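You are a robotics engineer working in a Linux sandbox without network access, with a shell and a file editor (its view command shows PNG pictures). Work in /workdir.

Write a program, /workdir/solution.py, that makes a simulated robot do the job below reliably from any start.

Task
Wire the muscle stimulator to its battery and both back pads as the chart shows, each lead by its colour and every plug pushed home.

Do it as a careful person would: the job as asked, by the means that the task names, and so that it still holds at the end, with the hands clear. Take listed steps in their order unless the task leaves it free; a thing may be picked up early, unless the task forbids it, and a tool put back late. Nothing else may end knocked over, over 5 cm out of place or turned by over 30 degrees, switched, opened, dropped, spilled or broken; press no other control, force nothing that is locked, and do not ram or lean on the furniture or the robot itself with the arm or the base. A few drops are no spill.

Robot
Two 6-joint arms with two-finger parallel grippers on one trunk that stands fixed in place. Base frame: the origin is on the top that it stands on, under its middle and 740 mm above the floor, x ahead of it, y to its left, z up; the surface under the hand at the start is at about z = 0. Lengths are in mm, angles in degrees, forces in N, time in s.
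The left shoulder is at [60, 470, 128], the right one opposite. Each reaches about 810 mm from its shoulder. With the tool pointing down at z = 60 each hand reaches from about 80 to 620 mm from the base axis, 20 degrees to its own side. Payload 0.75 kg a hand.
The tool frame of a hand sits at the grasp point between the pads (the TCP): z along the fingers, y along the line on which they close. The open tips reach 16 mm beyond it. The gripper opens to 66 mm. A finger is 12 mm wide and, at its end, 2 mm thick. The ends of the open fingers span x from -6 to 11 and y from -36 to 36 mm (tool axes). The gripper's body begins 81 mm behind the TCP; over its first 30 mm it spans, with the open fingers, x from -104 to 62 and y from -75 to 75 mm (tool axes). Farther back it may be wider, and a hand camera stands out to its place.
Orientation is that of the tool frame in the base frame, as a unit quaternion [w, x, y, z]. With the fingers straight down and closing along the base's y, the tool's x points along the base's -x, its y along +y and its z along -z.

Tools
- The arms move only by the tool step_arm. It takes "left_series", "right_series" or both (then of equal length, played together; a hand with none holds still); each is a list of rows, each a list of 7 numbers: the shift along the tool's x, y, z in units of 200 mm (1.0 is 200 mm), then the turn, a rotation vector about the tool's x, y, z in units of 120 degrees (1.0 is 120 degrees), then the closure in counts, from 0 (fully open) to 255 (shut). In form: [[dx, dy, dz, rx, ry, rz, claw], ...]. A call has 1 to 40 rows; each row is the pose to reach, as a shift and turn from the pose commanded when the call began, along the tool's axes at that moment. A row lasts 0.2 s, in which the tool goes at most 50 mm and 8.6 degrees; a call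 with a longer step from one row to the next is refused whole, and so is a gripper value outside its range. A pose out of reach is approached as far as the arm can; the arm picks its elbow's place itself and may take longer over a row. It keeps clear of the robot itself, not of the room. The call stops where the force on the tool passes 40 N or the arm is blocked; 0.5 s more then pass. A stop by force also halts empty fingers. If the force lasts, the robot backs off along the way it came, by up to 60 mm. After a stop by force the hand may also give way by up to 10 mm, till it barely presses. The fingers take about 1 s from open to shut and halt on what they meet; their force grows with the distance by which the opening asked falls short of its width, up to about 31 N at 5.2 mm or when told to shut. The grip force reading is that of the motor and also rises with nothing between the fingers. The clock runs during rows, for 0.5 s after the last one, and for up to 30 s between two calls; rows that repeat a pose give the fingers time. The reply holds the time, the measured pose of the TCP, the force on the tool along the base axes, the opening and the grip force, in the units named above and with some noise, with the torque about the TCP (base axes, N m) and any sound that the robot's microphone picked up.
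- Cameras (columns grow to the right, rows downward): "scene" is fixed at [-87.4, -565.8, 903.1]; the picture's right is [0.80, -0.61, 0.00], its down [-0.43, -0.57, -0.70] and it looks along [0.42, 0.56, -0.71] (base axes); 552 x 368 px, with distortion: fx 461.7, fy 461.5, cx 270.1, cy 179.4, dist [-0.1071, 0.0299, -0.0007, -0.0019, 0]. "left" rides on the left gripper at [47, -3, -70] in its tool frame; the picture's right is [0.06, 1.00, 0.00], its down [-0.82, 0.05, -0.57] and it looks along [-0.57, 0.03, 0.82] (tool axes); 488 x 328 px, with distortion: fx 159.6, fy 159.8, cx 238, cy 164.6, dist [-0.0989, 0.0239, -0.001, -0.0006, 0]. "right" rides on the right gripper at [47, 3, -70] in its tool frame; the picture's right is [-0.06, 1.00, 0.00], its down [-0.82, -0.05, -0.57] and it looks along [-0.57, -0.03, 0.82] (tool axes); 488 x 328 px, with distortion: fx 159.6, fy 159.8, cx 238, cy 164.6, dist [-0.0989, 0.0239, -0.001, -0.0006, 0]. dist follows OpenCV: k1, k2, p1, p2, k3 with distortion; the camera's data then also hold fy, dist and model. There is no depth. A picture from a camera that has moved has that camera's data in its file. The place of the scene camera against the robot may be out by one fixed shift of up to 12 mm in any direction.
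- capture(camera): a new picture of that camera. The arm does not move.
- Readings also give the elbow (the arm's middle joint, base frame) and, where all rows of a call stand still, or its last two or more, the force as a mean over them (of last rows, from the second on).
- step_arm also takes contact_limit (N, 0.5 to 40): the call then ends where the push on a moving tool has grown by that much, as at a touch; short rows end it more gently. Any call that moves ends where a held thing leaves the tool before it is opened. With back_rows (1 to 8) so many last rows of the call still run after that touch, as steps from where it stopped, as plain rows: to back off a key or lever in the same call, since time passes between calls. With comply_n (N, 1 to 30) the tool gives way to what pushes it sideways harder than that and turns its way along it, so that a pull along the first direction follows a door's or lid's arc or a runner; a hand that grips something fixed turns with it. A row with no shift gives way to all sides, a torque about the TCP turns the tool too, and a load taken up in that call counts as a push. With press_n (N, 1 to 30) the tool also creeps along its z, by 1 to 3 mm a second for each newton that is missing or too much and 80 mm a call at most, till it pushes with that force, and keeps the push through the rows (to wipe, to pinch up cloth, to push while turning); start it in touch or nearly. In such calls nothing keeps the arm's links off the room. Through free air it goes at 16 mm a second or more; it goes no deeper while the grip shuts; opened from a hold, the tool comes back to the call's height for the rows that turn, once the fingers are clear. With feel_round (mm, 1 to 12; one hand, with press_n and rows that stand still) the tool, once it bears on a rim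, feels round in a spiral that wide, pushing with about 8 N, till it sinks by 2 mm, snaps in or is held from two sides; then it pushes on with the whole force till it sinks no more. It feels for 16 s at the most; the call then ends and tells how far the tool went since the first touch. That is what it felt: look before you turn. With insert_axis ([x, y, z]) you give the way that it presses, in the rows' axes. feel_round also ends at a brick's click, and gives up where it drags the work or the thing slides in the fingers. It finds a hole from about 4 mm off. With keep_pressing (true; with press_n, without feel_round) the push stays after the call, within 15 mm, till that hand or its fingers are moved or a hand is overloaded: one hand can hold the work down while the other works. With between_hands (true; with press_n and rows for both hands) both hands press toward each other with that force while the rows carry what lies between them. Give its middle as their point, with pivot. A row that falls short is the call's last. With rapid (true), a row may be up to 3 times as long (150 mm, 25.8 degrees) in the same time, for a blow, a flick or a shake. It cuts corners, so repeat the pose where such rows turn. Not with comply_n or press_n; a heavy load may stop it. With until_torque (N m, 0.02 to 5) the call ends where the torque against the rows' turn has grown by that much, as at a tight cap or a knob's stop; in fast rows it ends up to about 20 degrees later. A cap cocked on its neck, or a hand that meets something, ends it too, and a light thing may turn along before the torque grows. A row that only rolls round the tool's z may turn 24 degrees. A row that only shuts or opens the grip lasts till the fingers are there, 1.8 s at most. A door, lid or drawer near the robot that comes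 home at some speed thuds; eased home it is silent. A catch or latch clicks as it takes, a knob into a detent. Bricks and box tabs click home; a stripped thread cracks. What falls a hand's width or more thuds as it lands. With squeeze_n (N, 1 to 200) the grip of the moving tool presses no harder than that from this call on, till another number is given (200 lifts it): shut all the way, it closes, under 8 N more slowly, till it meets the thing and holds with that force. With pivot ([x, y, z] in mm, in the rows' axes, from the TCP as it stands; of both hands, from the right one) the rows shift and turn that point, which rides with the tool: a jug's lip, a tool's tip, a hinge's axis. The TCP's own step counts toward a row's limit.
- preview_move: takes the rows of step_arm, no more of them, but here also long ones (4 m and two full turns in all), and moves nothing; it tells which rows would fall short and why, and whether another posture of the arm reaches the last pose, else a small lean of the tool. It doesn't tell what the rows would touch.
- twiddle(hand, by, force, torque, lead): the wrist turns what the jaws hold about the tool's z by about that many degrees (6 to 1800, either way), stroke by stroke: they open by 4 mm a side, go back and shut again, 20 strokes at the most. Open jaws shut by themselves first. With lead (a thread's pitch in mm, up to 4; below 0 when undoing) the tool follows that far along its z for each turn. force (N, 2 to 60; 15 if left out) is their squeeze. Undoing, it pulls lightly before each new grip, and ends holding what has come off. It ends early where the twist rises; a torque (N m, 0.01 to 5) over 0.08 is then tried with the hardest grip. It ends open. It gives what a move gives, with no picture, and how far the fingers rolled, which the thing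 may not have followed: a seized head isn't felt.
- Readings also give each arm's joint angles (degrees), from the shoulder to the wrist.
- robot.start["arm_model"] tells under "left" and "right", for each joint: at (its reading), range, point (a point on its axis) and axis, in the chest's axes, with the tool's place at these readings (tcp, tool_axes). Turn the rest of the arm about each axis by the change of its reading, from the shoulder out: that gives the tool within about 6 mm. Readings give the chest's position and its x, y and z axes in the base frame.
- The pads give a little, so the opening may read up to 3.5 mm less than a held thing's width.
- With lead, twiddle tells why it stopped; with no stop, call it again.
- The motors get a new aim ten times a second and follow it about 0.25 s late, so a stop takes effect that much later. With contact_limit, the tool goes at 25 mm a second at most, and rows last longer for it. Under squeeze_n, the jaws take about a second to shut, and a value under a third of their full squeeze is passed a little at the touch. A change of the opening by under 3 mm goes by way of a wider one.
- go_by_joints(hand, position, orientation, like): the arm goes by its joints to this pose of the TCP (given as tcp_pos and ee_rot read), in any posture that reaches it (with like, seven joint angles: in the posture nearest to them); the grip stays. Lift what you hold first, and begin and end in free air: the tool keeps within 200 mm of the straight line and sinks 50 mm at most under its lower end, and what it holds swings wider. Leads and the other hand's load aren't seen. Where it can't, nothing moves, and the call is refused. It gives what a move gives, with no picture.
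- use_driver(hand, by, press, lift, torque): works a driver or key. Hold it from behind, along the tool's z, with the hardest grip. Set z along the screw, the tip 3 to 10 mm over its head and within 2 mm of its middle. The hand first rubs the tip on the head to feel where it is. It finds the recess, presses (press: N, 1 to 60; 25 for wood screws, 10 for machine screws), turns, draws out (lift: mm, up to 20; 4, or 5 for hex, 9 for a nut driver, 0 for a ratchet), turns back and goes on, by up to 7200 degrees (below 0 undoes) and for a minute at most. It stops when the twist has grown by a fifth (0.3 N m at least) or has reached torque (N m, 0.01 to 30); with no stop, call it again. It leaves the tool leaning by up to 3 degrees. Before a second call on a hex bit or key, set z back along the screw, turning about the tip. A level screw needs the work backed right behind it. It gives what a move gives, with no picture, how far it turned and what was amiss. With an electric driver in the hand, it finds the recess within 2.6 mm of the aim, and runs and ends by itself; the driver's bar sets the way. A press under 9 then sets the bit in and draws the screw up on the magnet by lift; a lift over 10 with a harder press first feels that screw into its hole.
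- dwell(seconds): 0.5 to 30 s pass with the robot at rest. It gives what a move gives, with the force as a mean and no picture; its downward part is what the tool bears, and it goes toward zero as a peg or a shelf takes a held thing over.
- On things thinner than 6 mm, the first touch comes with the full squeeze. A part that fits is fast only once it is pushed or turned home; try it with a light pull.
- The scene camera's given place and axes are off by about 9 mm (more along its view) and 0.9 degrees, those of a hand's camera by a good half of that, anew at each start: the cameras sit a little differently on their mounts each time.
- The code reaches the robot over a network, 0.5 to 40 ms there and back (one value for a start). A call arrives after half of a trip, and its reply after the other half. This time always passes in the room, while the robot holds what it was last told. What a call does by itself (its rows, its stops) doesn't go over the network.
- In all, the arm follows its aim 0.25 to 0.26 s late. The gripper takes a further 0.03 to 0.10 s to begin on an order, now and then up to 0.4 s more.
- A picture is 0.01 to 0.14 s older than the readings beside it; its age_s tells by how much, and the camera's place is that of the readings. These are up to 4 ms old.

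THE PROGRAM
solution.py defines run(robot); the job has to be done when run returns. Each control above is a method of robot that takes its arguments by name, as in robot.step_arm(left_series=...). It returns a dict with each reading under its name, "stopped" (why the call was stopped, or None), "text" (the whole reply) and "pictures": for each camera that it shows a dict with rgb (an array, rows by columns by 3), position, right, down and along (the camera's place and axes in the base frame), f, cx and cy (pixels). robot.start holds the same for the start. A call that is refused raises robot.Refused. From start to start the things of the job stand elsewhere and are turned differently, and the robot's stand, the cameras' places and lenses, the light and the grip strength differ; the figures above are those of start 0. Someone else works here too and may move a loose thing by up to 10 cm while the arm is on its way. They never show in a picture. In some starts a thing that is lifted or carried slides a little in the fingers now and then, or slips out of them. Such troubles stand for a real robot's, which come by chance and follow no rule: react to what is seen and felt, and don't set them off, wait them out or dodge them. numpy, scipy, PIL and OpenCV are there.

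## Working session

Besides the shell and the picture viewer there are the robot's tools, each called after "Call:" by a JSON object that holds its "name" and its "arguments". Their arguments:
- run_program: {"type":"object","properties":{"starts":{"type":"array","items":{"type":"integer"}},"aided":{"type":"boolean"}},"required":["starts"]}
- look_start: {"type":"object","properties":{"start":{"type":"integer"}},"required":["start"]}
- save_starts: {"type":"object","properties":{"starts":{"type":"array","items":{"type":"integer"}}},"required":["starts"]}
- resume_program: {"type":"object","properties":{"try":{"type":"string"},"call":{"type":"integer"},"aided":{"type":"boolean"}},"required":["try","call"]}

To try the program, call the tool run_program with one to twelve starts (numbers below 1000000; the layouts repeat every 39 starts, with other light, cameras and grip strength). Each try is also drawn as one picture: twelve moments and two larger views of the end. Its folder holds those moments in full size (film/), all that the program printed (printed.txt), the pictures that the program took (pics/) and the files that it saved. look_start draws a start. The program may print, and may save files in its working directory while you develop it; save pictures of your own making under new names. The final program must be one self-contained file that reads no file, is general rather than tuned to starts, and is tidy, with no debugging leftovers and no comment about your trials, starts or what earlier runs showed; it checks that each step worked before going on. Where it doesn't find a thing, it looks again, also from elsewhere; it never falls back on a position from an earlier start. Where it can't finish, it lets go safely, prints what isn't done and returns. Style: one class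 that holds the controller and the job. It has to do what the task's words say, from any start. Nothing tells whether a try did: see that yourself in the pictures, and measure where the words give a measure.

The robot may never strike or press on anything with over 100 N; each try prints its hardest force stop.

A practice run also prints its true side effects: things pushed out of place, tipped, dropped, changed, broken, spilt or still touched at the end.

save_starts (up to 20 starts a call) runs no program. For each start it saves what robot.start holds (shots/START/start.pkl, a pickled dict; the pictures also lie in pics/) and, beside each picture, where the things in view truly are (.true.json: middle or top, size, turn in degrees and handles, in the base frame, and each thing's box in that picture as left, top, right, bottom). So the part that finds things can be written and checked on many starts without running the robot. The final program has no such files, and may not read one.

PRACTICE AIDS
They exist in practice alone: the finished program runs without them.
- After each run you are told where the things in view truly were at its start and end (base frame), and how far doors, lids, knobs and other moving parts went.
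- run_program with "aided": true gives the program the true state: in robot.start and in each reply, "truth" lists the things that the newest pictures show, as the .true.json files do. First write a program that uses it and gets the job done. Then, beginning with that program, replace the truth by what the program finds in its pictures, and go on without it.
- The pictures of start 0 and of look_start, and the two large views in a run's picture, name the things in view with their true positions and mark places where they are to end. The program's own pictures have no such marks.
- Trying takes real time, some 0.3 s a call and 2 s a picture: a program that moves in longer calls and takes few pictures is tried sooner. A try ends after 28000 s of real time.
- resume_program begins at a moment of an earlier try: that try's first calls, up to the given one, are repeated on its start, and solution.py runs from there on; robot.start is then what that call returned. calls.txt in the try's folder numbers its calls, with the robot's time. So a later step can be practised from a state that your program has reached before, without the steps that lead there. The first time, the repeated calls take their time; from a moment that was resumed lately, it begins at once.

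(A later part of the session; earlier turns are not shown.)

```bash
cd /workdir; wc -l src/*.py; cat mk.sh; cat src/z_run.py; cat src/a_head.py
```

```text
  120 src/a_head.py
  108 src/b_geom.py
  179 src/c_arm.py
  319 src/d_see.py
  251 src/e_plugs.py
  481 src/f_hand.py
  229 src/g_job.py
    4 src/z_run.py
 1691 total
#!/bin/bash
cd /workdir; cat src/[a-y]_*.py dev/harness.py dev/$1.py > solution.py; cat src/[a-y]_*.py > dev/sol.py; python3 -c "import ast;ast.parse(open('solution.py').read())"


def run(robot):
    Wiring(robot).run()
"""Wires the muscle stimulator to its battery and both back pads as the chart shows.

Lengths are in mm and angles in radians unless a name or a docstring says degrees.
A pose is a 4 x 4 matrix in the base frame.
"""
import itertools
from types import SimpleNamespace as Record

import cv2
import numpy as np
from scipy.ndimage import gaussian_filter1d, map_coordinates
from scipy.optimize import linear_sum_assignment

DEG = np.pi / 180
JOINTS = [0, 1, 3, 4, 5, 6]
UP = np.array([0.0, 0.0, 1.0])
TABLE = 3.5

# The soft joints: stiffness (N m / rad), the band in which friction holds them, and the
# sag of shoulder and elbow for each mm that the wrist stands out from them.
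STIFFNESS = np.array([43.0, 265.0, 227.0, 10.4, 37.0, 10.4])
FRICTION = np.array([0.3, 0.5, 0.45, 0.2, 0.18, 0.22]) * DEG
SAG = np.array([0.0, 0.0017, 0.0020, 0.0, 0.0, 0.0]) * DEG

ARM_REACH, HAND_LENGTH, TRUNK_RADIUS = 582.0, 200.0, 45.0

# Stations of the left hand as (x, y, z, heading, pitch, roll), the angles in degrees.
REST = (290, 420, 210, 0, 0)
SURVEY_STATIONS = np.array([(300, 330, 150, -10, 42, 0), (265, 290, 85, 0, 8, 0), (290, 200, 140, -30, 40, 8),
                            (290, 60, 135, 10, 45, -5), (270, 40, 85, 0, 12, -22), (260, 150, 100, 25, 20, 10)])
SCAN_STATIONS = np.array([(350, 380, 190, 0, 18), (270, 380, 190, 0, 8), (240, 380, 190, 0, -12),
                          (240, 130, 190, 0, -12), (270, 130, 190, 0, 8), (350, 130, 190, 0, 18)])
TRAVEL_HEIGHT, HOVER, CLOSE_RANGE = 112.0, 70.0, 230.0
# The parts by which a lying plug can be taken: how high over the table the fingertips close on each, and
# how crowded the barrel must be for it to be chosen. Only a plug that is held by its barrel is plugged in.
TIP_GAPS = {"barrel": 1.5, "top": 4.0, "pin": 3.5, "cable": -1.5}
HANDICAPS = {"barrel": 0.0, "top": 0.55, "pin": 1.0, "cable": 0.8}
GRIP_PITCH, GRIP_OPENING, NARROW_OPENING = 15, 26.0, 21.0
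SOFT_SQUEEZE, FULL_SQUEEZE = 8, 200
# How far the closing fingers squeeze a plug forward and down.
GRIP_CREEP = np.array([2.0, 0.0, -1.7])
# The most that a push adds to the joints' friction, before and after the pin has entered, and
# the reading at which any push ends (N).
ENTRY_FORCE, PUSH_FORCE, STRAIN_LIMIT = 6.0, 11.0, 29.0
# Where the pin is aimed, to the left of and above a hole, in one try after the other.
AIMS = [(0, 0), (0, 0), (0, -2), (0, 2), (2, 0), (-2, 0), (0, -4), (0, 4)]

# The devices: half width, height of the front, and of a hump behind it.
DEVICES = {"left pad": (75, 70, 26), "battery": (35, 80, 0), "stimulator": (125, 85, 0), "right pad": (75, 70, 26)}
SOCKET_HEIGHT = 40.0
LABEL_RISE = 17.7
# Each socket: its device, its place along the front, and its place across the chart.
SOCKETS = {
    "A": ("left pad", -30, -172.0), "B": ("left pad", 30, -137.6),
    "OUT": ("battery", 0, -80.0), "POWER": ("stimulator", -96, -29.7),
    "1": ("stimulator", -48, -2.6), "2": ("stimulator", 0, 24.7),
    "3": ("stimulator", 48, 52.0), "4": ("stimulator", 96, 78.8),
    "C": ("right pad", -30, 134.7), "D": ("right pad", 30, 169.0),
}
CHART_FOOT, CHART_LEAN, CHART_SETBACK = 102.5, 29.3 * DEG, 118.0
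CHART_LABEL_ROW, CHART_WIRE_ROWS = 228.8, (174, 177, 180)
# The shares of red, green and blue light that the chart's inks take from its paper.
INKS = {"yellow": (0.15, 0.3, 0.94), "blue": (0.715, 0.6, 0.36), "black": (0.575, 0.575, 0.58),
        "red": (0.33, 0.66, 0.675), "green": (0.66, 0.44, 0.61)}
CHART_SQUARES = [(-184.2, 83.0), (-184.2, 53.0), (-184.2, 23.0), (17.3, 83.0), (17.3, 53.0)]

# The printed characters as strokes (x, y, x, y, ...), 14 units high.
GLYPHS = {
    "1": [(-3.5, 3.5, .5, 5.9, .5, -6), (-3.4, -6, 4.1, -6)],
    "2": [(-3.6, 3.5, -2.7, 5.5, 0, 6.2, 2.6, 5.4, 3.2, 3.2, 2.1, .9, -2.4, -3, -3.7, -5.9, 3.7, -5.9)],
    "3": [(-3.5, 3.9, -2.4, 5.7, 0, 6.2, 2.3, 5.5, 2.9, 3.4, 1.7, 1, -.7, .3),
          (-.7, .3, 2.1, -.4, 3.5, -3, 2.6, -5.4, 0, -6.1, -2.7, -5.5, -3.8, -3.7)],
    "4": [(2.1, -6, 2.1, 5.9, 1.4, 5.9, -4.5, -3, 4.3, -3)],
    "A": [(-5.5, -6, -.6, 5.8, .4, 5.8, 5.3, -6), (-3.5, -2.4, 3.3, -2.4)],
    "B": [(.4, .2, 3.7, -.8, 4.8, -3, 3.8, -5.3, .9, -6, -4.7, -6, -4.7, 5.9),
          (-4.7, 5.9, .4, 5.9, 3, 5.3, 3.7, 3.4, 2.7, 1.2, .4, .2, -4.7, .2)],
    "C": [(4.6, 3.9, 2.7, 5.5, .3, 6.1, -2.5, 5.3, -4.5, 3, -5.3, 0),
          (4.6, -3.9, 2.7, -5.5, .3, -6.1, -2.5, -5.3, -4.5, -3, -5.3, 0)],
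    "D": [(-4.6, -5.9, -4.6, 5.9, -.5, 5.9, 3, 4.7, 4.9, .2, 3.1, -4.5, -.3, -5.9, -4.6, -5.9)],
    "O": [(0, 6.1, 2.8, 5.3, 4.8, 3, 5.6, 0, 4.8, -3, 2.8, -5.3, 0, -6.1),
          (0, 6.1, -2.8, 5.3, -4.8, 3, -5.6, 0, -4.8, -3, -2.8, -5.3, 0, -6.1)],
    "U": [(-4.7, 6, -4.7, -2, -3.6, -5, 0, -6.1, 3.6, -5, 4.7, -2, 4.7, 6)],
    "T": [(-5, 5.9, 5, 5.9), (0, 5.9, 0, -5.9)],
}
OUT_LETTERS = {"O": -11.8, "U": 1.4, "T": 13.1}
STAMP_SCALE = 4

# Edges of a finger's outline as (x, out from the opening, z) in the tool frame.
FINGER_EDGES = np.array([
    [(14.7, 15.1, -15.1), (8.6, 2.3, 14.6)], [(7.4, 0.1, 15.8), (-0.8, -0.1, 15.3)],
    [(-2.0, 0.1, 13.5), (-23.2, 6.1, -45.2)], [(-18.4, 7.8, -60.7), (-18.5, 7.8, -62.9)],
    [(8.3, 5.2, -32.8), (10.4, 5.9, -42.6)], [(11.6, 6.3, -44.9), (17.6, 6.8, -51.2)],
    [(16.0, 7.8, -56.0), (7.5, 7.8, -56.0)]])
FINGER_CORNERS = np.array([
    (-2, 0, 16), (8.6, 0, 16), (8.6, 2.3, 15), (-25, 6.2, -50), (-19, 7.8, -81), (19, 6, -38),
    (27, 7, -50), (21, 28, -38), (26, 31, -46), (-25, 31, -52), (20, 36, -70), (-19, 36, -81)])
BODY = np.array([(x, y, -81) for x in (-35, 0, 35) for y in (-75, -50, 50, 75)]
                + [(x, y, z) for x, z in ((-104, -81), (-70, -81), (45, -62), (65, -70)) for y in (-25, 25)])
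FULL_OPENING = 66.0

# The leads' colours as log(red / green) and log(blue / green), taken against the table's.
TINTS = {"yellow": (0.35, -1.21), "blue": (-0.25, 0.43), "black": (0.18, -0.11),
         "red": (1.14, -0.17), "green": (-0.57, -0.66)}
CABLE_LENGTH = 480.0
# A plug's frame sits in the middle of its barrel, with x along the pin.
PLUG_RADIUS, HALF_BARREL, CABLE_RADIUS = 8.0, 14.0, 2.1
PIN_LENGTH = {**dict.fromkeys(TINTS, 14.0), "black": 10.0}
# Barrel, sleeve and the start of the cable, each as rings of points.
PLUG_PARTS = [
    np.array([(along, radius * np.cos(angle), radius * np.sin(angle))
              for along, radius in rings for angle in np.arange(0, 360, 15) * DEG])
    for rings in ([(13.7, 8), (-12.7, 8), (-14, 6.7)], [(-10, 5.5), (-24, 3.1)], [(-20, 2.1), (-33, 2.1)])]
# Edges of a held plug's barrel, each from one (along, radius, degrees from the top) to another.
PLUG_EDGES = np.array([
    [(along, radius * np.sin(angle * DEG), radius * np.cos(angle * DEG))
     for along, radius, angle in np.linspace(start, end, 13)]
    for start, end in [((13.7, 7.9, -70), (13.7, 7.9, 0)), ((13.7, 7.9, 0), (13.7, 7.9, 70)),
                       ((-13.1, 7.6, 95), (-13.1, 7.6, 140)), ((-13.1, 7.6, -95), (-13.1, 7.6, -140)),
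                       ((-12, 7.85, 86), (13, 7.85, 86)), ((-12, 7.85, -86), (13, 7.85, -86)),
                       ((-13.2, 7.4, -60), (-13.2, 7.4, 60))]])
```

```bash
cd /workdir; cat src/b_geom.py src/c_arm.py
```

```text
class Wiring:
    """The controller and the job."""

    class Setback(Exception):
        """A step did not work out."""

    def __init__(self, robot):
        self.robot = robot
        self.reading = robot.start
        self.left, self.right = self.arms = [self.make_arm("left", 1), self.make_arm("right", -1)]
        self.marks = self.make_marks()
        self.places = {}
        self.wiring, self.lanes = {}, {}
        self.plugs = []
        self.filled, self.home = set(), set()
        self.tried = {socket: [] for socket in SOCKETS}
        self.snapped = self.popped = False
        self.scans = 0

    # ------------------------------------------------------------------ geometry

    @staticmethod
    def turn(vector):
        return cv2.Rodrigues(np.array(vector, float))[0]

    @staticmethod
    def turn_vector(rotation):
        skew = np.array([rotation[2, 1] - rotation[1, 2], rotation[0, 2] - rotation[2, 0],
                         rotation[1, 0] - rotation[0, 1]]) / 2
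        if np.linalg.norm(skew) < 1e-3 and np.trace(rotation) > 0:
            return skew
        return cv2.Rodrigues(np.array(rotation))[0].ravel()

    @staticmethod
    def pose(position, rotation):
        matrix = np.eye(4)
        matrix[:3, :3], matrix[:3, 3] = rotation, position
        return matrix

    @staticmethod
    def frame(*axes):
        """The rotation that is nearest to these three axes."""
        u, _, v = np.linalg.svd(np.column_stack(axes))
        return u @ v

    @staticmethod
    def apply(pose, points):
        return np.asarray(points, float) @ pose[:3, :3].T + pose[:3, 3]

    @staticmethod
    def within(pose, points):
        return (np.asarray(points, float) - pose[:3, 3]) @ pose[:3, :3]

    @staticmethod
    def shifted(pose, shift):
        result = pose.copy()
        result[:3, 3] += shift
        return result

    @staticmethod
    def ahead(heading):
        return np.array([np.cos(heading), np.sin(heading), 0.0])

    def attitude(self, heading=0.0, pitch=0.0, roll=0.0):
        """Fingers down, pitched forward, rolled to the left and headed that way (degrees)."""
        return (self.turn([0, 0, heading * DEG]) @ self.turn([roll * DEG, 0, 0])
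                @ self.turn([0, -pitch * DEG, 0]) @ np.diag([-1.0, 1.0, -1.0]))

    def difference(self, start, end):
        return np.r_[end[:3, 3] - start[:3, 3], self.turn_vector(end[:3, :3] @ start[:3, :3].T)]

    def between(self, start, end, step, step_degrees):
        """Evenly spaced poses from after start up to end."""
        change = self.difference(start, end)
        count = int(max(np.linalg.norm(change[:3]) / step,
                        np.linalg.norm(change[3:]) / DEG / step_degrees)) + 1
        return [self.pose(start[:3, 3] + part * change[:3], self.turn(part * change[3:]) @ start[:3, :3])
                for part in np.arange(1, count + 1) / count]

    @staticmethod
    def fit(unknowns, terms, rounds=6, nudge=1e-5):
        """Robust least squares, in place.

        unknowns: (array, its expected value, its spread). terms: (function that gives errors
        in units of their spread, the arrays on which it depends).
        """
        ends = np.cumsum([len(array) for array, _, _ in unknowns])
        slots = {id(array): range(end - len(array), end) for (array, _, _), end in zip(unknowns, ends)}
        prior = np.concatenate([np.ones(len(array)) / np.square(spread) for array, _, spread in unknowns])
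        for _ in range(rounds):
            normal = np.diag(prior)
            slope = prior * np.concatenate([array - mean for array, mean, _ in unknowns])
            for function, arrays in terms:
                error, columns, index = function(), [], []
                for array in arrays:
                    for k, slot in enumerate(slots.get(id(array), ())):
                        array[k] += nudge
                        columns.append((function() - error) / nudge)
                        array[k] -= nudge
                        index.append(slot)
                weighted = np.array(columns) / (1 + (error / 2.5) ** 2)
                normal[np.ix_(index, index)] += weighted @ np.array(columns).T
                slope[index] += weighted @ error
            step = np.linalg.solve(normal, slope)
            for array, _, _ in unknowns:
                array -= step[slots[id(array)]]

    # ------------------------------------------------------------------ the arms

    def make_arm(self, side, sign):
        """An arm's model. Its true joint angles are the readings plus offset plus drift."""
        start = self.robot.start
        model, picture = start["arm_model"][side], start["pictures"][side]
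        chest = np.round(start["chest position"])
        axes = np.array(model["axis"], float)[JOINTS]
        home = self.pose(model["tcp"] + chest, self.frame(*model["tool_axes"]))
        mount = np.linalg.inv(home) @ self.told_camera(picture)
        return Record(
            side=side, sign=sign, home=home, home_angles=np.array(model["at"])[JOINTS] * DEG,
            axes=axes / np.linalg.norm(axes, axis=1, keepdims=True),
            points=np.array(model["point"])[JOINTS] + chest, limits=np.array(model["range"])[JOINTS] * DEG,
            offset=np.zeros(6), drift=np.zeros(6), told_mount=mount, mount_error=np.zeros(6),
            command=home, command_known=False, opening=FULL_OPENING, bias=np.zeros(6), friction=FRICTION.copy(),
            sense=np.zeros(6), wanted=None, lens=self.make_lens(picture), held=None)

    def chain(self, arm, angles):
        """The tool's pose, and each joint's axis and a point on it."""
        rotation, shift = np.eye(3), np.zeros(3)
        axes, points = np.empty((6, 3)), np.empty((6, 3))
        for k, change in enumerate(angles - arm.home_angles):
            axes[k], points[k] = rotation @ arm.axes[k], rotation @ arm.points[k] + shift
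            rotation = rotation @ self.turn(arm.axes[k] * change)
            shift = points[k] - rotation @ arm.points[k]
        return self.pose(shift, rotation) @ arm.home, axes, points

    def forward(self, arm, angles):
        return self.chain(arm, angles)[0]

    def inverse(self, arm, pose, seed=None):
        """The joint angles for a pose, or None if it is out of reach."""
        if seed is None:
            out = pose[:2, 3] - arm.points[0, :2]
            bearing = np.arctan2(out[1], out[0])
            twist = (np.arctan2(-pose[0, 1], pose[1, 1]) - bearing + np.pi) % (2 * np.pi) - np.pi
            seed = np.array([-arm.sign * bearing, 0.2, 1.6, 0.0, 1.3, arm.sign * twist])
        angles = np.array(seed, float)
        for _ in range(30):
            reached, axes, points = self.chain(arm, angles)
            jacobian = np.vstack([np.cross(axes, reached[:3, 3] - points).T, axes.T])
            step = np.linalg.lstsq(jacobian, self.difference(reached, pose), rcond=None)[0]
            size = np.abs(step).max()
            angles += step * 0.4 / max(size, 0.4)
            if size < 1e-4:
                inside = (angles > arm.limits[:, 0] + 3 * DEG) & (angles < arm.limits[:, 1] - 3 * DEG)
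                return angles if inside.all() else None
        return None

    def read_angles(self, arm):
        """The joint readings, refined by the finer reading of the tool's place."""
        angles = np.array(self.reading[arm.side + "_joint angles"])[JOINTS] * DEG
        pose, axes, points = self.chain(arm, angles)
        jacobian = np.cross(axes, pose[:3, 3] - points).T
        error = self.reading[arm.side + "_tcp_pos"] - pose[:3, 3]
        return angles + jacobian.T @ np.linalg.solve(jacobian @ jacobian.T + 200.0 ** 2 * np.eye(3), error)

    def angles(self, arm):
        return self.read_angles(arm) + arm.offset + arm.drift

    def tool(self, arm):
        return self.forward(arm, self.angles(arm))

    def mount(self, arm):
        """The camera's pose in the tool frame."""
        return self.pose(arm.told_mount[:3, 3] + arm.mount_error[:3],
                         self.turn(arm.mount_error[3:]) @ arm.told_mount[:3, :3])

    def sag(self, arm, angles):
        _, axes, points = self.chain(arm, angles)
        return -SAG * np.cross(axes, points[4] - points)[:, 2]

    def width(self, arm):
        return self.reading[arm.side + "_gripper_width"]

    def rows(self, arm, poses):
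        claw = float(np.clip(255 * (1 - arm.opening / FULL_OPENING), 0, 255))
        steps = [np.linalg.inv(arm.command) @ pose for pose in poses]
        return [np.r_[step[:3, 3] / 200, self.turn_vector(step[:3, :3]) / (120 * DEG), claw].tolist() for step in steps]

    def send(self, commands, hold=0, **options):
        """Plays (arm, commanded poses) pairs together. False if the robot stopped on the way."""
        tracks = []
        for arm, poses in commands:
            track = [arm.command]
            for pose in poses:
                track += self.between(track[-1], pose, 48, 8.2)
            tracks.append((arm, track[1:]))
        count = max(len(track) for _, track in tracks) + hold
        for first in range(0, count, 20):
            parts = [(arm, [track[min(k, len(track) - 1)] for k in range(first, min(first + 20, count))])
                     for arm, track in tracks]
            series = {arm.side + "_series": self.rows(arm, part) for arm, part in parts}
            self.reading = self.robot.step_arm(**series, **options)
            for arm, part in parts:
                arm.command = part[-1]
            sounds = self.reading.get("heard") or ""
            self.snapped |= "snap" in sounds
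            self.popped |= "pop" in sounds
            if self.reading["stopped"]:
                for arm, _ in tracks:
                    arm.command, arm.command_known = self.forward(arm, self.read_angles(arm)), False
                return False
        return True

    def command_for(self, arm, angles, torques=0.0):
        """The pose to command so that the joints stand at these angles and exert these torques."""
        lead = arm.bias + arm.friction * arm.sense - self.sag(arm, angles) + torques / STIFFNESS
        return self.forward(arm, angles - arm.offset - arm.drift + lead)

    def plan(self, arm, goals, step=35.0, step_degrees=7.0):
        """Commands that lead the true tool straight through the goals, turning it as its joints allow."""
        angles, commands = self.angles(arm), []
        for goal in goals:
            first, last = angles, self.inverse(arm, goal)
            if last is None:
                continue
            start = self.forward(arm, first)[:3, 3]
            count = int(max(np.linalg.norm(goal[:3, 3] - start) / step,
                            abs(last - first).max() / DEG / step_degrees)) + 1
            for part in np.arange(1, count + 1) / count:
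                seed = first + part * (last - first)
                pose = self.pose(start + part * (goal[:3, 3] - start), self.forward(arm, seed)[:3, :3])
                wanted = self.inverse(arm, pose, seed)
                wanted = seed if wanted is None else wanted
                arm.sense = np.clip(arm.sense + (wanted - angles) / (0.05 * DEG), -1, 1)
                angles = wanted
                commands.append(self.command_for(arm, angles))
        arm.wanted = angles
        return arm, commands or [arm.command]

    def travel(self, plans, free=True):
        """Plays the plans. In free air, what each joint falls short teaches its sag and friction."""
        arrived = self.send(plans, 1)
        for arm, _ in plans if arrived and free else []:
            short = np.clip(arm.wanted - self.angles(arm), -0.4 * DEG, 0.4 * DEG)
            arm.bias += 0.35 * short
            arm.friction = np.clip(arm.friction + 0.15 * short * arm.sense, 0.3 * FRICTION, 2 * FRICTION)
        return arrived

    def move(self, arm, *goals, step=35.0, free=True):
        return self.travel([self.plan(arm, goals, step)], free)

    def levers(self, arm, point):
        """How far, in m, a point that rides with the tool goes for a radian of each joint."""
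        _, axes, points = self.chain(arm, self.angles(arm))
        return np.cross(axes, point - points) / 1000

    def exert(self, arm, goal, point, force):
        """Leads the tool to a near goal while it pushes at the point with that force."""
        angles = self.angles(arm)
        wanted = self.inverse(arm, goal, angles)
        wanted = angles if wanted is None else wanted
        arm.sense = np.clip((wanted - angles) / (0.1 * DEG), -1, 1)
        command = self.command_for(arm, wanted, self.levers(arm, point) @ force)
        return self.send([(arm, self.between(arm.command, command, 15, 3))])

    def set_opening(self, arm, opening):
        arm.opening = opening
        return self.send([(arm, [arm.command])], 1)

    def shut(self, arm, squeeze=FULL_SQUEEZE):
        arm.opening = 0
        return self.send([(arm, [arm.command])], 1, squeeze_n=squeeze)

    def anchor(self, arm):
        """Makes the commanded pose known by naming it outright. The hand must be in free air."""
        rotation = self.turn_vector(arm.command[:3, :3])
        angle = np.linalg.norm(rotation)
        try:
            self.reading = self.robot.go_by_joints(
                hand=arm.side, position=arm.command[:3, 3].tolist(),
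                orientation=np.r_[np.cos(angle / 2), np.sin(angle / 2) * rotation / angle].tolist(),
                like=self.reading[arm.side + "_joint angles"])
            arm.command_known = not self.reading["stopped"]
        except self.robot.Refused:
            arm.command_known = False
```

```bash
cd /workdir; cat src/d_see.py
```

```text
    # ------------------------------------------------------------------ the cameras

    def told_camera(self, picture):
        return self.pose(picture["position"], self.frame(picture["right"], picture["down"], picture["along"]))

    @staticmethod
    def make_lens(picture):
        focus = np.array([picture["f"], picture.get("fy", picture["f"])])
        centre = np.array([picture["cx"], picture["cy"]]) - 0.5
        distortion = np.array(picture.get("dist", np.zeros(5)), float)
        rows, columns = picture["rgb"].shape[:2]
        pixels = np.dstack(np.meshgrid(np.arange(columns), np.arange(rows))).astype(float)
        matrix = np.array([[focus[0], 0, centre[0]], [0, focus[1], centre[1]], [0, 0, 1]])
        flat = cv2.undistortPointsIter(pixels.reshape(-1, 1, 2), matrix, distortion, None, None, (3, 40, 1e-6))
        rays = np.dstack([flat.reshape(rows, columns, 2), np.ones((rows, columns))])
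        return Record(focus=focus, centre=centre, distortion=distortion, rays=rays, size=np.array([columns, rows]))

    def project(self, lens, camera, points):
        local = self.within(camera, points)
        depth = np.maximum(local[..., 2], 0.3 * np.hypot(local[..., 0], local[..., 1]) + 1e-6)
        x, y = local[..., 0] / depth, local[..., 1] / depth
        k1, k2, p1, p2, k3 = lens.distortion
        r2 = x * x + y * y
        scale = 1 + r2 * (k1 + r2 * (k2 + r2 * k3))
        return np.stack([x * scale + 2 * p1 * x * y + p2 * (r2 + 2 * x * x),
                         y * scale + p1 * (r2 + 2 * y * y) + 2 * p2 * x * y], -1) * lens.focus + lens.centre

    @staticmethod
    def sample(image, pixels):
        if image.ndim == 3:
            return np.stack([Wiring.sample(image[..., k], pixels) for k in range(image.shape[2])], -1)
        return map_coordinates(image, [pixels[..., 1], pixels[..., 0]], order=1, mode="nearest")

    def camera(self, view):
        arm = view.arm
        return self.forward(arm, view.angles + arm.offset + view.drift) @ self.mount(arm)

    def pixels(self, view, points):
        return self.project(view.arm.lens, self.camera(view), points)

    def at_height(self, view, pixels, height):
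        """Where the rays through these pixels meet a level plane."""
        camera = self.camera(view)
        rays = self.sample(view.arm.lens.rays, np.asarray(pixels, float)) @ camera[:3, :3].T
        return camera[:3, 3] + rays * (height - camera[2, 3]) / np.minimum(rays[..., 2:], -1e-3)

    def flatten(self, view, image, points):
        """The image as it falls on a grid of points."""
        return cv2.remap(image, self.pixels(view, points).astype(np.float32), None, cv2.INTER_LINEAR)

    def look(self, arm):
        rgb = self.robot.capture(camera=arm.side)["pictures"][arm.side]["rgb"].astype(np.float32)
        return Record(arm=arm, rgb=rgb, grey=rgb @ np.float32([0.3, 0.59, 0.11]), width=self.width(arm),
                      angles=self.read_angles(arm), drift=arm.drift.copy(), seen=[])

    def finger_outline(self, arm, mount):
        """Pixels along the edges of the open fingers, and the outward normals there."""
        part = np.linspace(0, 1, 8)[None, :, None]
        points = FINGER_EDGES[:, :1] * (1 - part) + FINGER_EDGES[:, 1:] * part + [0, FULL_OPENING / 2, 0]
        pixels = self.project(arm.lens, mount, np.stack([points * [1, -1, 1], points[:, ::-1]]))
        along = np.gradient(pixels, axis=2)
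        normals = along[..., ::-1] * [1, -1] / np.linalg.norm(along, axis=-1, keepdims=True)
        return pixels.reshape(-1, 2), normals.reshape(-1, 2)

    def calibrate_mount(self, arm, views):
        """Finds how the camera sits from the open fingers, which stand still in all its pictures."""
        mean = np.mean([view.grey for view in views], axis=0)
        level = np.log(mean + 10)

        def contrast(shift):
            pixels, normals = self.finger_outline(arm, self.shifted(arm.told_mount, shift))
            return np.tanh(3 * (self.sample(level, pixels + 4 * normals)
                                - self.sample(level, pixels - 4 * normals))).mean()

        coarse = max(itertools.product(np.arange(-15, 16, 3.0), repeat=3), key=contrast)
        arm.mount_error[:3] = max(np.add(coarse, list(itertools.product(range(-2, 3), repeat=3))), key=contrast)
        for reach in (4.0, 2.5, 1.5):
            pixels, normals = self.finger_outline(arm, self.mount(arm))
            line = pixels[:, None] + np.arange(-reach, reach + 0.01, 0.1)[:, None] * normals[:, None]
            across = 0.7 * normals[:, None]
            rise = gaussian_filter1d(self.sample(mean, line + across) - self.sample(mean, line - across), 3)
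            edge, clear = line[np.arange(len(line)), rise.argmax(1)], rise.max(1) > 6

            def errors():
                return ((self.finger_outline(arm, self.mount(arm))[0] - edge) * normals).sum(1) * clear / 0.3

            self.fit([(arm.mount_error, 0, [6] * 3 + [0.5 * DEG] * 3)], [(errors, [arm.mount_error])])
        return np.mean(clear & (np.abs(errors()) < 3))

    # ------------------------------------------------------------------ devices and chart

    @staticmethod
    def stamp(shapes, size, half):
        """A picture of (shape, shift to the right) pairs, each of that height, on a blank."""
        half = np.array(half) * STAMP_SCALE
        rows, columns = np.indices(2 * half[::-1] + 1)
        image = np.zeros(rows.shape, np.uint8)
        for shape, shift in shapes:
            x, y, unit = columns - half[0], rows - half[1], size * STAMP_SCALE / 14
            if shape in GLYPHS:
                strokes = [np.reshape(stroke, (-1, 2)) * [unit, -unit] + half + [shift * STAMP_SCALE, 0]
                           for stroke in GLYPHS[shape]]
                cv2.polylines(image, [np.int32(np.round(16 * stroke)) for stroke in strokes],
                              False, 255, int(2.4 * unit), cv2.LINE_AA, 4)
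            else:
                distance = np.hypot(x, y) if shape == "dot" else np.maximum(abs(x), abs(y))
                image = np.uint8(255 * np.clip(7 * unit + 0.5 - distance, 0, 1))
        return image.astype(np.float32) / 255

    def make_marks(self):
        """The holes, labels and squares by which devices and chart are located."""
        marks = []

        def add(owner, socket, kind, at, ink, shapes, size, half):
            marks.append(Record(owner=owner, socket=socket, kind=kind, at=np.array([*at, 0.0]),
                                half=np.array(half), image=ink * self.stamp(shapes, size, half)))

        for socket, (owner, along, across) in SOCKETS.items():
            ink, row = -1 if owner == "stimulator" else 1, SOCKET_HEIGHT + LABEL_RISE
            add(owner, socket, "hole", (along, SOCKET_HEIGHT), -1, [("dot", 0)],
                4.6 if socket in GLYPHS else 6.2, (7, 7))
            if socket in GLYPHS:
                add(owner, socket, "label", (along, row), ink, [(socket, 0)], 13, (11, 9))
                add("chart", socket, "label", (across, CHART_LABEL_ROW), ink, [(socket, 0)], 24, (15, 18))
        for middle in OUT_LETTERS.values():
            add("battery", "OUT", "label", (middle, SOCKET_HEIGHT + LABEL_RISE), 1,
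                [(letter, along - middle) for letter, along in OUT_LETTERS.items()], 12, (10, 9))
        for at in CHART_SQUARES:
            add("chart", None, "square", at, -1, [("square", 0)], 21, (15, 16))
        return marks

    def face(self, owner, place=None):
        """The frame of a thing's front: x to the right, y up it, z out of it.

        A place is (x, y, heading) of the middle of the front's lower edge.
        """
        x, y, heading = self.places[owner] if place is None else place
        lean, foot = (CHART_LEAN, CHART_FOOT) if owner == "chart" else (0.0, TABLE)
        ahead = np.array([np.cos(heading), np.sin(heading), 0])
        up, out = np.cos(lean) * UP + np.sin(lean) * ahead, np.sin(lean) * UP - np.cos(lean) * ahead
        return self.pose([x, y, foot], np.column_stack([[ahead[1], -ahead[0], 0], up, out]))

    def socket_place(self, socket):
        """The middle of a socket's mouth, and the direction into it."""
        owner, along, _ = SOCKETS[socket]
        face = self.face(owner)
        return self.apply(face, [along, SOCKET_HEIGHT, 0]), -face[:3, 2]

    def match_mark(self, view, camera, mark, reach):
        """The pixel of a mark within reach of where it is expected, or None."""
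        face, fine = self.face(mark.owner), 4
        steps = [(0, 0, 0), (.5, 0, 0), (0, .5, 0), (-.5, 0, 0), (0, -.5, 0)]
        around = self.project(view.arm.lens, camera, self.apply(face, mark.at + steps))
        affine = (around[1:3] - around[3:]).T
        half = np.ceil(np.abs(affine) @ mark.half).astype(int)
        low = np.round(around[0]).astype(int) - half - reach
        high = low + 2 * (half + reach) + 1
        if (low.min() < 0 or (high > view.arm.lens.size).any()
                or np.linalg.svd(affine, compute_uv=False)[1] * mark.half.min() < 2.6):
            return None
        scale = fine * affine @ np.diag([1, -1]) / STAMP_SCALE

        def draw(image, shift, blur):
            origin = fine * (half + shift) + (fine - 1) / 2 - scale @ mark.half * STAMP_SCALE
            large = cv2.warpAffine(image, np.column_stack([scale, origin]), (fine * (2 * half + 1)).tolist())
            return cv2.resize(cv2.GaussianBlur(large, (0, 0), blur * fine), None,
                              fx=1 / fine, fy=1 / fine, interpolation=cv2.INTER_AREA)

        region = np.s_[low[1]:high[1], low[0]:high[0]]
        window = view.rgb[region].min(2) if mark.kind == "square" else view.grey[region]
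        shift = np.zeros(2)
        inside = draw(np.ones_like(mark.image), shift, 0.1) > 0.5
        model = draw(mark.image, shift, 0.6)
        scores = cv2.matchTemplate(window, model, cv2.TM_CCOEFF_NORMED, mask=inside.astype(np.float32))
        _, best, _, (column, row) = cv2.minMaxLoc(np.nan_to_num(scores, posinf=0, neginf=0))
        if best < 0.7:
            return None
        values = window[row:row + len(model), column:column + model.shape[1]][inside]
        for _ in range(3):
            down, right = np.gradient(model)
            basis = np.column_stack([model[inside], -right[inside], -down[inside],
                                     np.ones(len(values)), *np.nonzero(inside)])
            weights = np.linalg.lstsq(basis, values, rcond=None)[0]
            if weights[0] < 14:
                return None
            shift += 0.85 * np.clip(weights[1:3] / weights[0], -0.7, 0.7)
            model = draw(mark.image, shift, 0.6)
        if np.std(values - basis @ weights) > 0.52 * weights[0] * model[inside].std():
            return None
        return low + half + [column, row] + shift

    def match_marks(self, view, reach, owners=None):
        camera = self.camera(view)
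        marks = [mark for mark in self.marks if mark.owner in (owners or self.places)
                 and not (mark.kind == "hole" and mark.socket in self.filled)]
        found = [(mark, self.match_mark(view, camera, mark, reach)) for mark in marks]
        view.seen = [(mark, pixel) for mark, pixel in found if pixel is not None]

    def search_marks(self, view, groups, owner, distances, rows, span):
        """Seeks groups of marks on upright fronts at any of these distances.

        Gives (score, [(mark, pixel), ...], the owner's rough place) for each group's best match.
        """
        step = 2.0 if owner == "chart" else 1.0
        middle = self.camera(view)[1, 3]
        across, up = np.meshgrid(np.arange(-span, span, step), np.arange(rows[1], rows[0], -step))
        grid = np.dstack([across, up, 0 * up])
        faces = [self.face(owner, (distance, middle, 0.0)) for distance in distances]
        flats = [self.flatten(view, view.grey, self.apply(face, grid)) for face in faces]
        ripple = np.float32(np.indices(up.shape).sum(0) % 2) * 8
        results = []
        for group in groups:
            low = np.min([mark.at[:2] - mark.half for mark in group], axis=0)
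            high = np.max([mark.at[:2] + mark.half for mark in group], axis=0)
            model = np.zeros(np.int32((high - low)[::-1] * STAMP_SCALE) + 2, np.float32)
            for mark in group:
                column, row = np.int32(STAMP_SCALE * (np.abs(mark.at[:2] - [low[0], high[1]]) - mark.half))
                model[row:row + len(mark.image), column:column + mark.image.shape[1]] = mark.image
            stride = int(step * STAMP_SCALE)
            model = cv2.GaussianBlur(model, (0, 0), stride)[::stride, ::stride]
            peaks = [cv2.minMaxLoc(cv2.matchTemplate(flat + ripple, model, cv2.TM_CCOEFF_NORMED)) for flat in flats]
            best = int(np.argmax([peak[1] for peak in peaks]))
            column, row = peaks[best][3]
            origin = grid[row, column] - [low[0], high[1], 0]
            pixels = self.pixels(view, self.apply(faces[best], [origin + mark.at for mark in group]))
            place = np.r_[self.apply(faces[best], origin * [1, 0, 0])[:2], 0.0]
            results.append((peaks[best][1], list(zip(group, pixels)), place))
        return results

    def search_devices(self, view):
        """Recognises sockets anywhere in a picture; gives the rough places of their devices."""
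        groups = [[mark for mark in self.marks if mark.socket == socket and mark.owner != "chart"
                   and not (mark.kind == "hole" and socket in self.filled)]
                  for socket in SOCKETS if socket != "POWER"]
        back = self.camera(view)[0, 3]
        distances = back + np.geomspace(max(300 - back, 70), max(460 - back, 120), 7)
        view.seen, rough = [], []
        for score, pairs, place in sorted(self.search_marks(view, groups, "battery", distances, (0, 115), 240),
                                          key=lambda result: -result[0]):
            taken = any(np.linalg.norm(pixel - other) < 6 for _, pixel in pairs for _, other in view.seen)
            if score > (0.78 if len(pairs) > 1 else 0.86) and not taken:
                view.seen += pairs
                rough.append((pairs[0][0].owner, place))
        return rough

    def search_chart(self, view):
        group = [mark for mark in self.marks if mark.owner == "chart" and mark.socket in ("1", "2", "3", "4")]
        score, pairs, place = self.search_marks(view, [group], "chart", (470, 510, 550, 590), (170, 290), 330)[0]
        view.seen += pairs if score > 0.75 else []
        return [("chart", place)] if score > 0.75 else []

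    def mark_errors(self, view):
        faces = {owner: self.face(owner) for owner in {mark.owner for mark, _ in view.seen}}
        points = [self.apply(faces[mark.owner], mark.at) for mark, _ in view.seen]
        return self.pixels(view, points) - [pixel for _, pixel in view.seen]

    def adjust(self, views, unknowns, spread, rounds=5):
        """Fits the unknowns, and each view's drift, to the marks seen in the views."""
        views = [view for view in views if view.seen]
        terms = [(lambda view=view: self.mark_errors(view).ravel() / spread,
                  [view.drift, view.arm.offset, view.arm.mount_error,
                   *(self.places[owner] for owner in {mark.owner for mark, _ in view.seen})]) for view in views]
        self.fit(unknowns + [(view.drift, 0, 0.15 * DEG) for view in views], terms, rounds)

    def calibrate(self, views):
        """Finds the joints' offsets and the places of devices and chart from these pictures."""
        def adopt(sightings):
            for owner in {owner for owner, _ in sightings}:
                self.places[owner] = np.median([place for name, place in sightings if name == owner], axis=0)

        def refine(spread):
            places = [(place, place.copy() * [1, 1, 0], [50, 50, 0.2]) for place in self.places.values()]
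            self.adjust(views, of_arms + places, spread)

        of_arms = [(arm.offset, 0, np.array([1.5, 1.5, 1.5, 4, 4, 4]) * DEG) for arm in self.arms]
        of_arms += [(arm.mount_error, arm.mount_error.copy(), [0.3] * 3 + [0.2 * DEG] * 3) for arm in self.arms]
        adopt([sighting for view in views for sighting in self.search_devices(view)])
        for spread in (8, 2, 0.7):
            refine(spread)
        adopt([sighting for view in views for sighting in self.search_chart(view)])
        refine(1.5)
        for reach, spread in ((5, 0.4), (3, 0.12)):
            for view in views:
                self.match_marks(view, reach)
            refine(spread)
        good = [name for view in views if view.seen for (mark, _), error in zip(view.seen, self.mark_errors(view))
                if np.linalg.norm(error) < 0.5 for name in (mark.owner, view.arm.side)]
        return (all(good.count(owner) >= 3 for owner in [*DEVICES, "chart"])
                and all(good.count(arm.side) >= 25 for arm in self.arms))

    def station(self, arm, x, y, z, heading=0, pitch=0, roll=0):
        """A pose that is given for the left hand, and mirrored for the right."""
        return self.pose([x, arm.sign * y, z], self.attitude(arm.sign * heading, pitch, arm.sign * roll))

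    def look_from(self, stations):
        """Pictures by both hands from pairs of stations."""
        views = []
        for pair in stations:
            self.send([self.plan(arm, [self.station(arm, *values)]) for arm, values in zip(self.arms, pair)], 2)
            views += [self.look(arm) for arm in self.arms]
        return views

    def survey(self):
        """Looks at devices and chart until arms and cameras are calibrated. Gives the pictures."""
        for arm in self.arms:
            self.anchor(arm)
        views = []
        for shift in ((0, 0, 0), (15, 45, 10), (-15, -30, 20)):
            stations = SURVEY_STATIONS + (*shift, 0, 0, 0)
            views += self.look_from(zip(stations, np.roll(stations, 3, axis=0)))
            for arm in self.arms:
                self.calibrate_mount(arm, [view for view in views if view.arm is arm])
            if self.calibrate(views):
                break
        missing = [owner for owner in [*DEVICES, "chart"] if owner not in self.places]
        if missing:
            raise self.Setback(f"the {missing[0]} is not to be seen")
        return views
```

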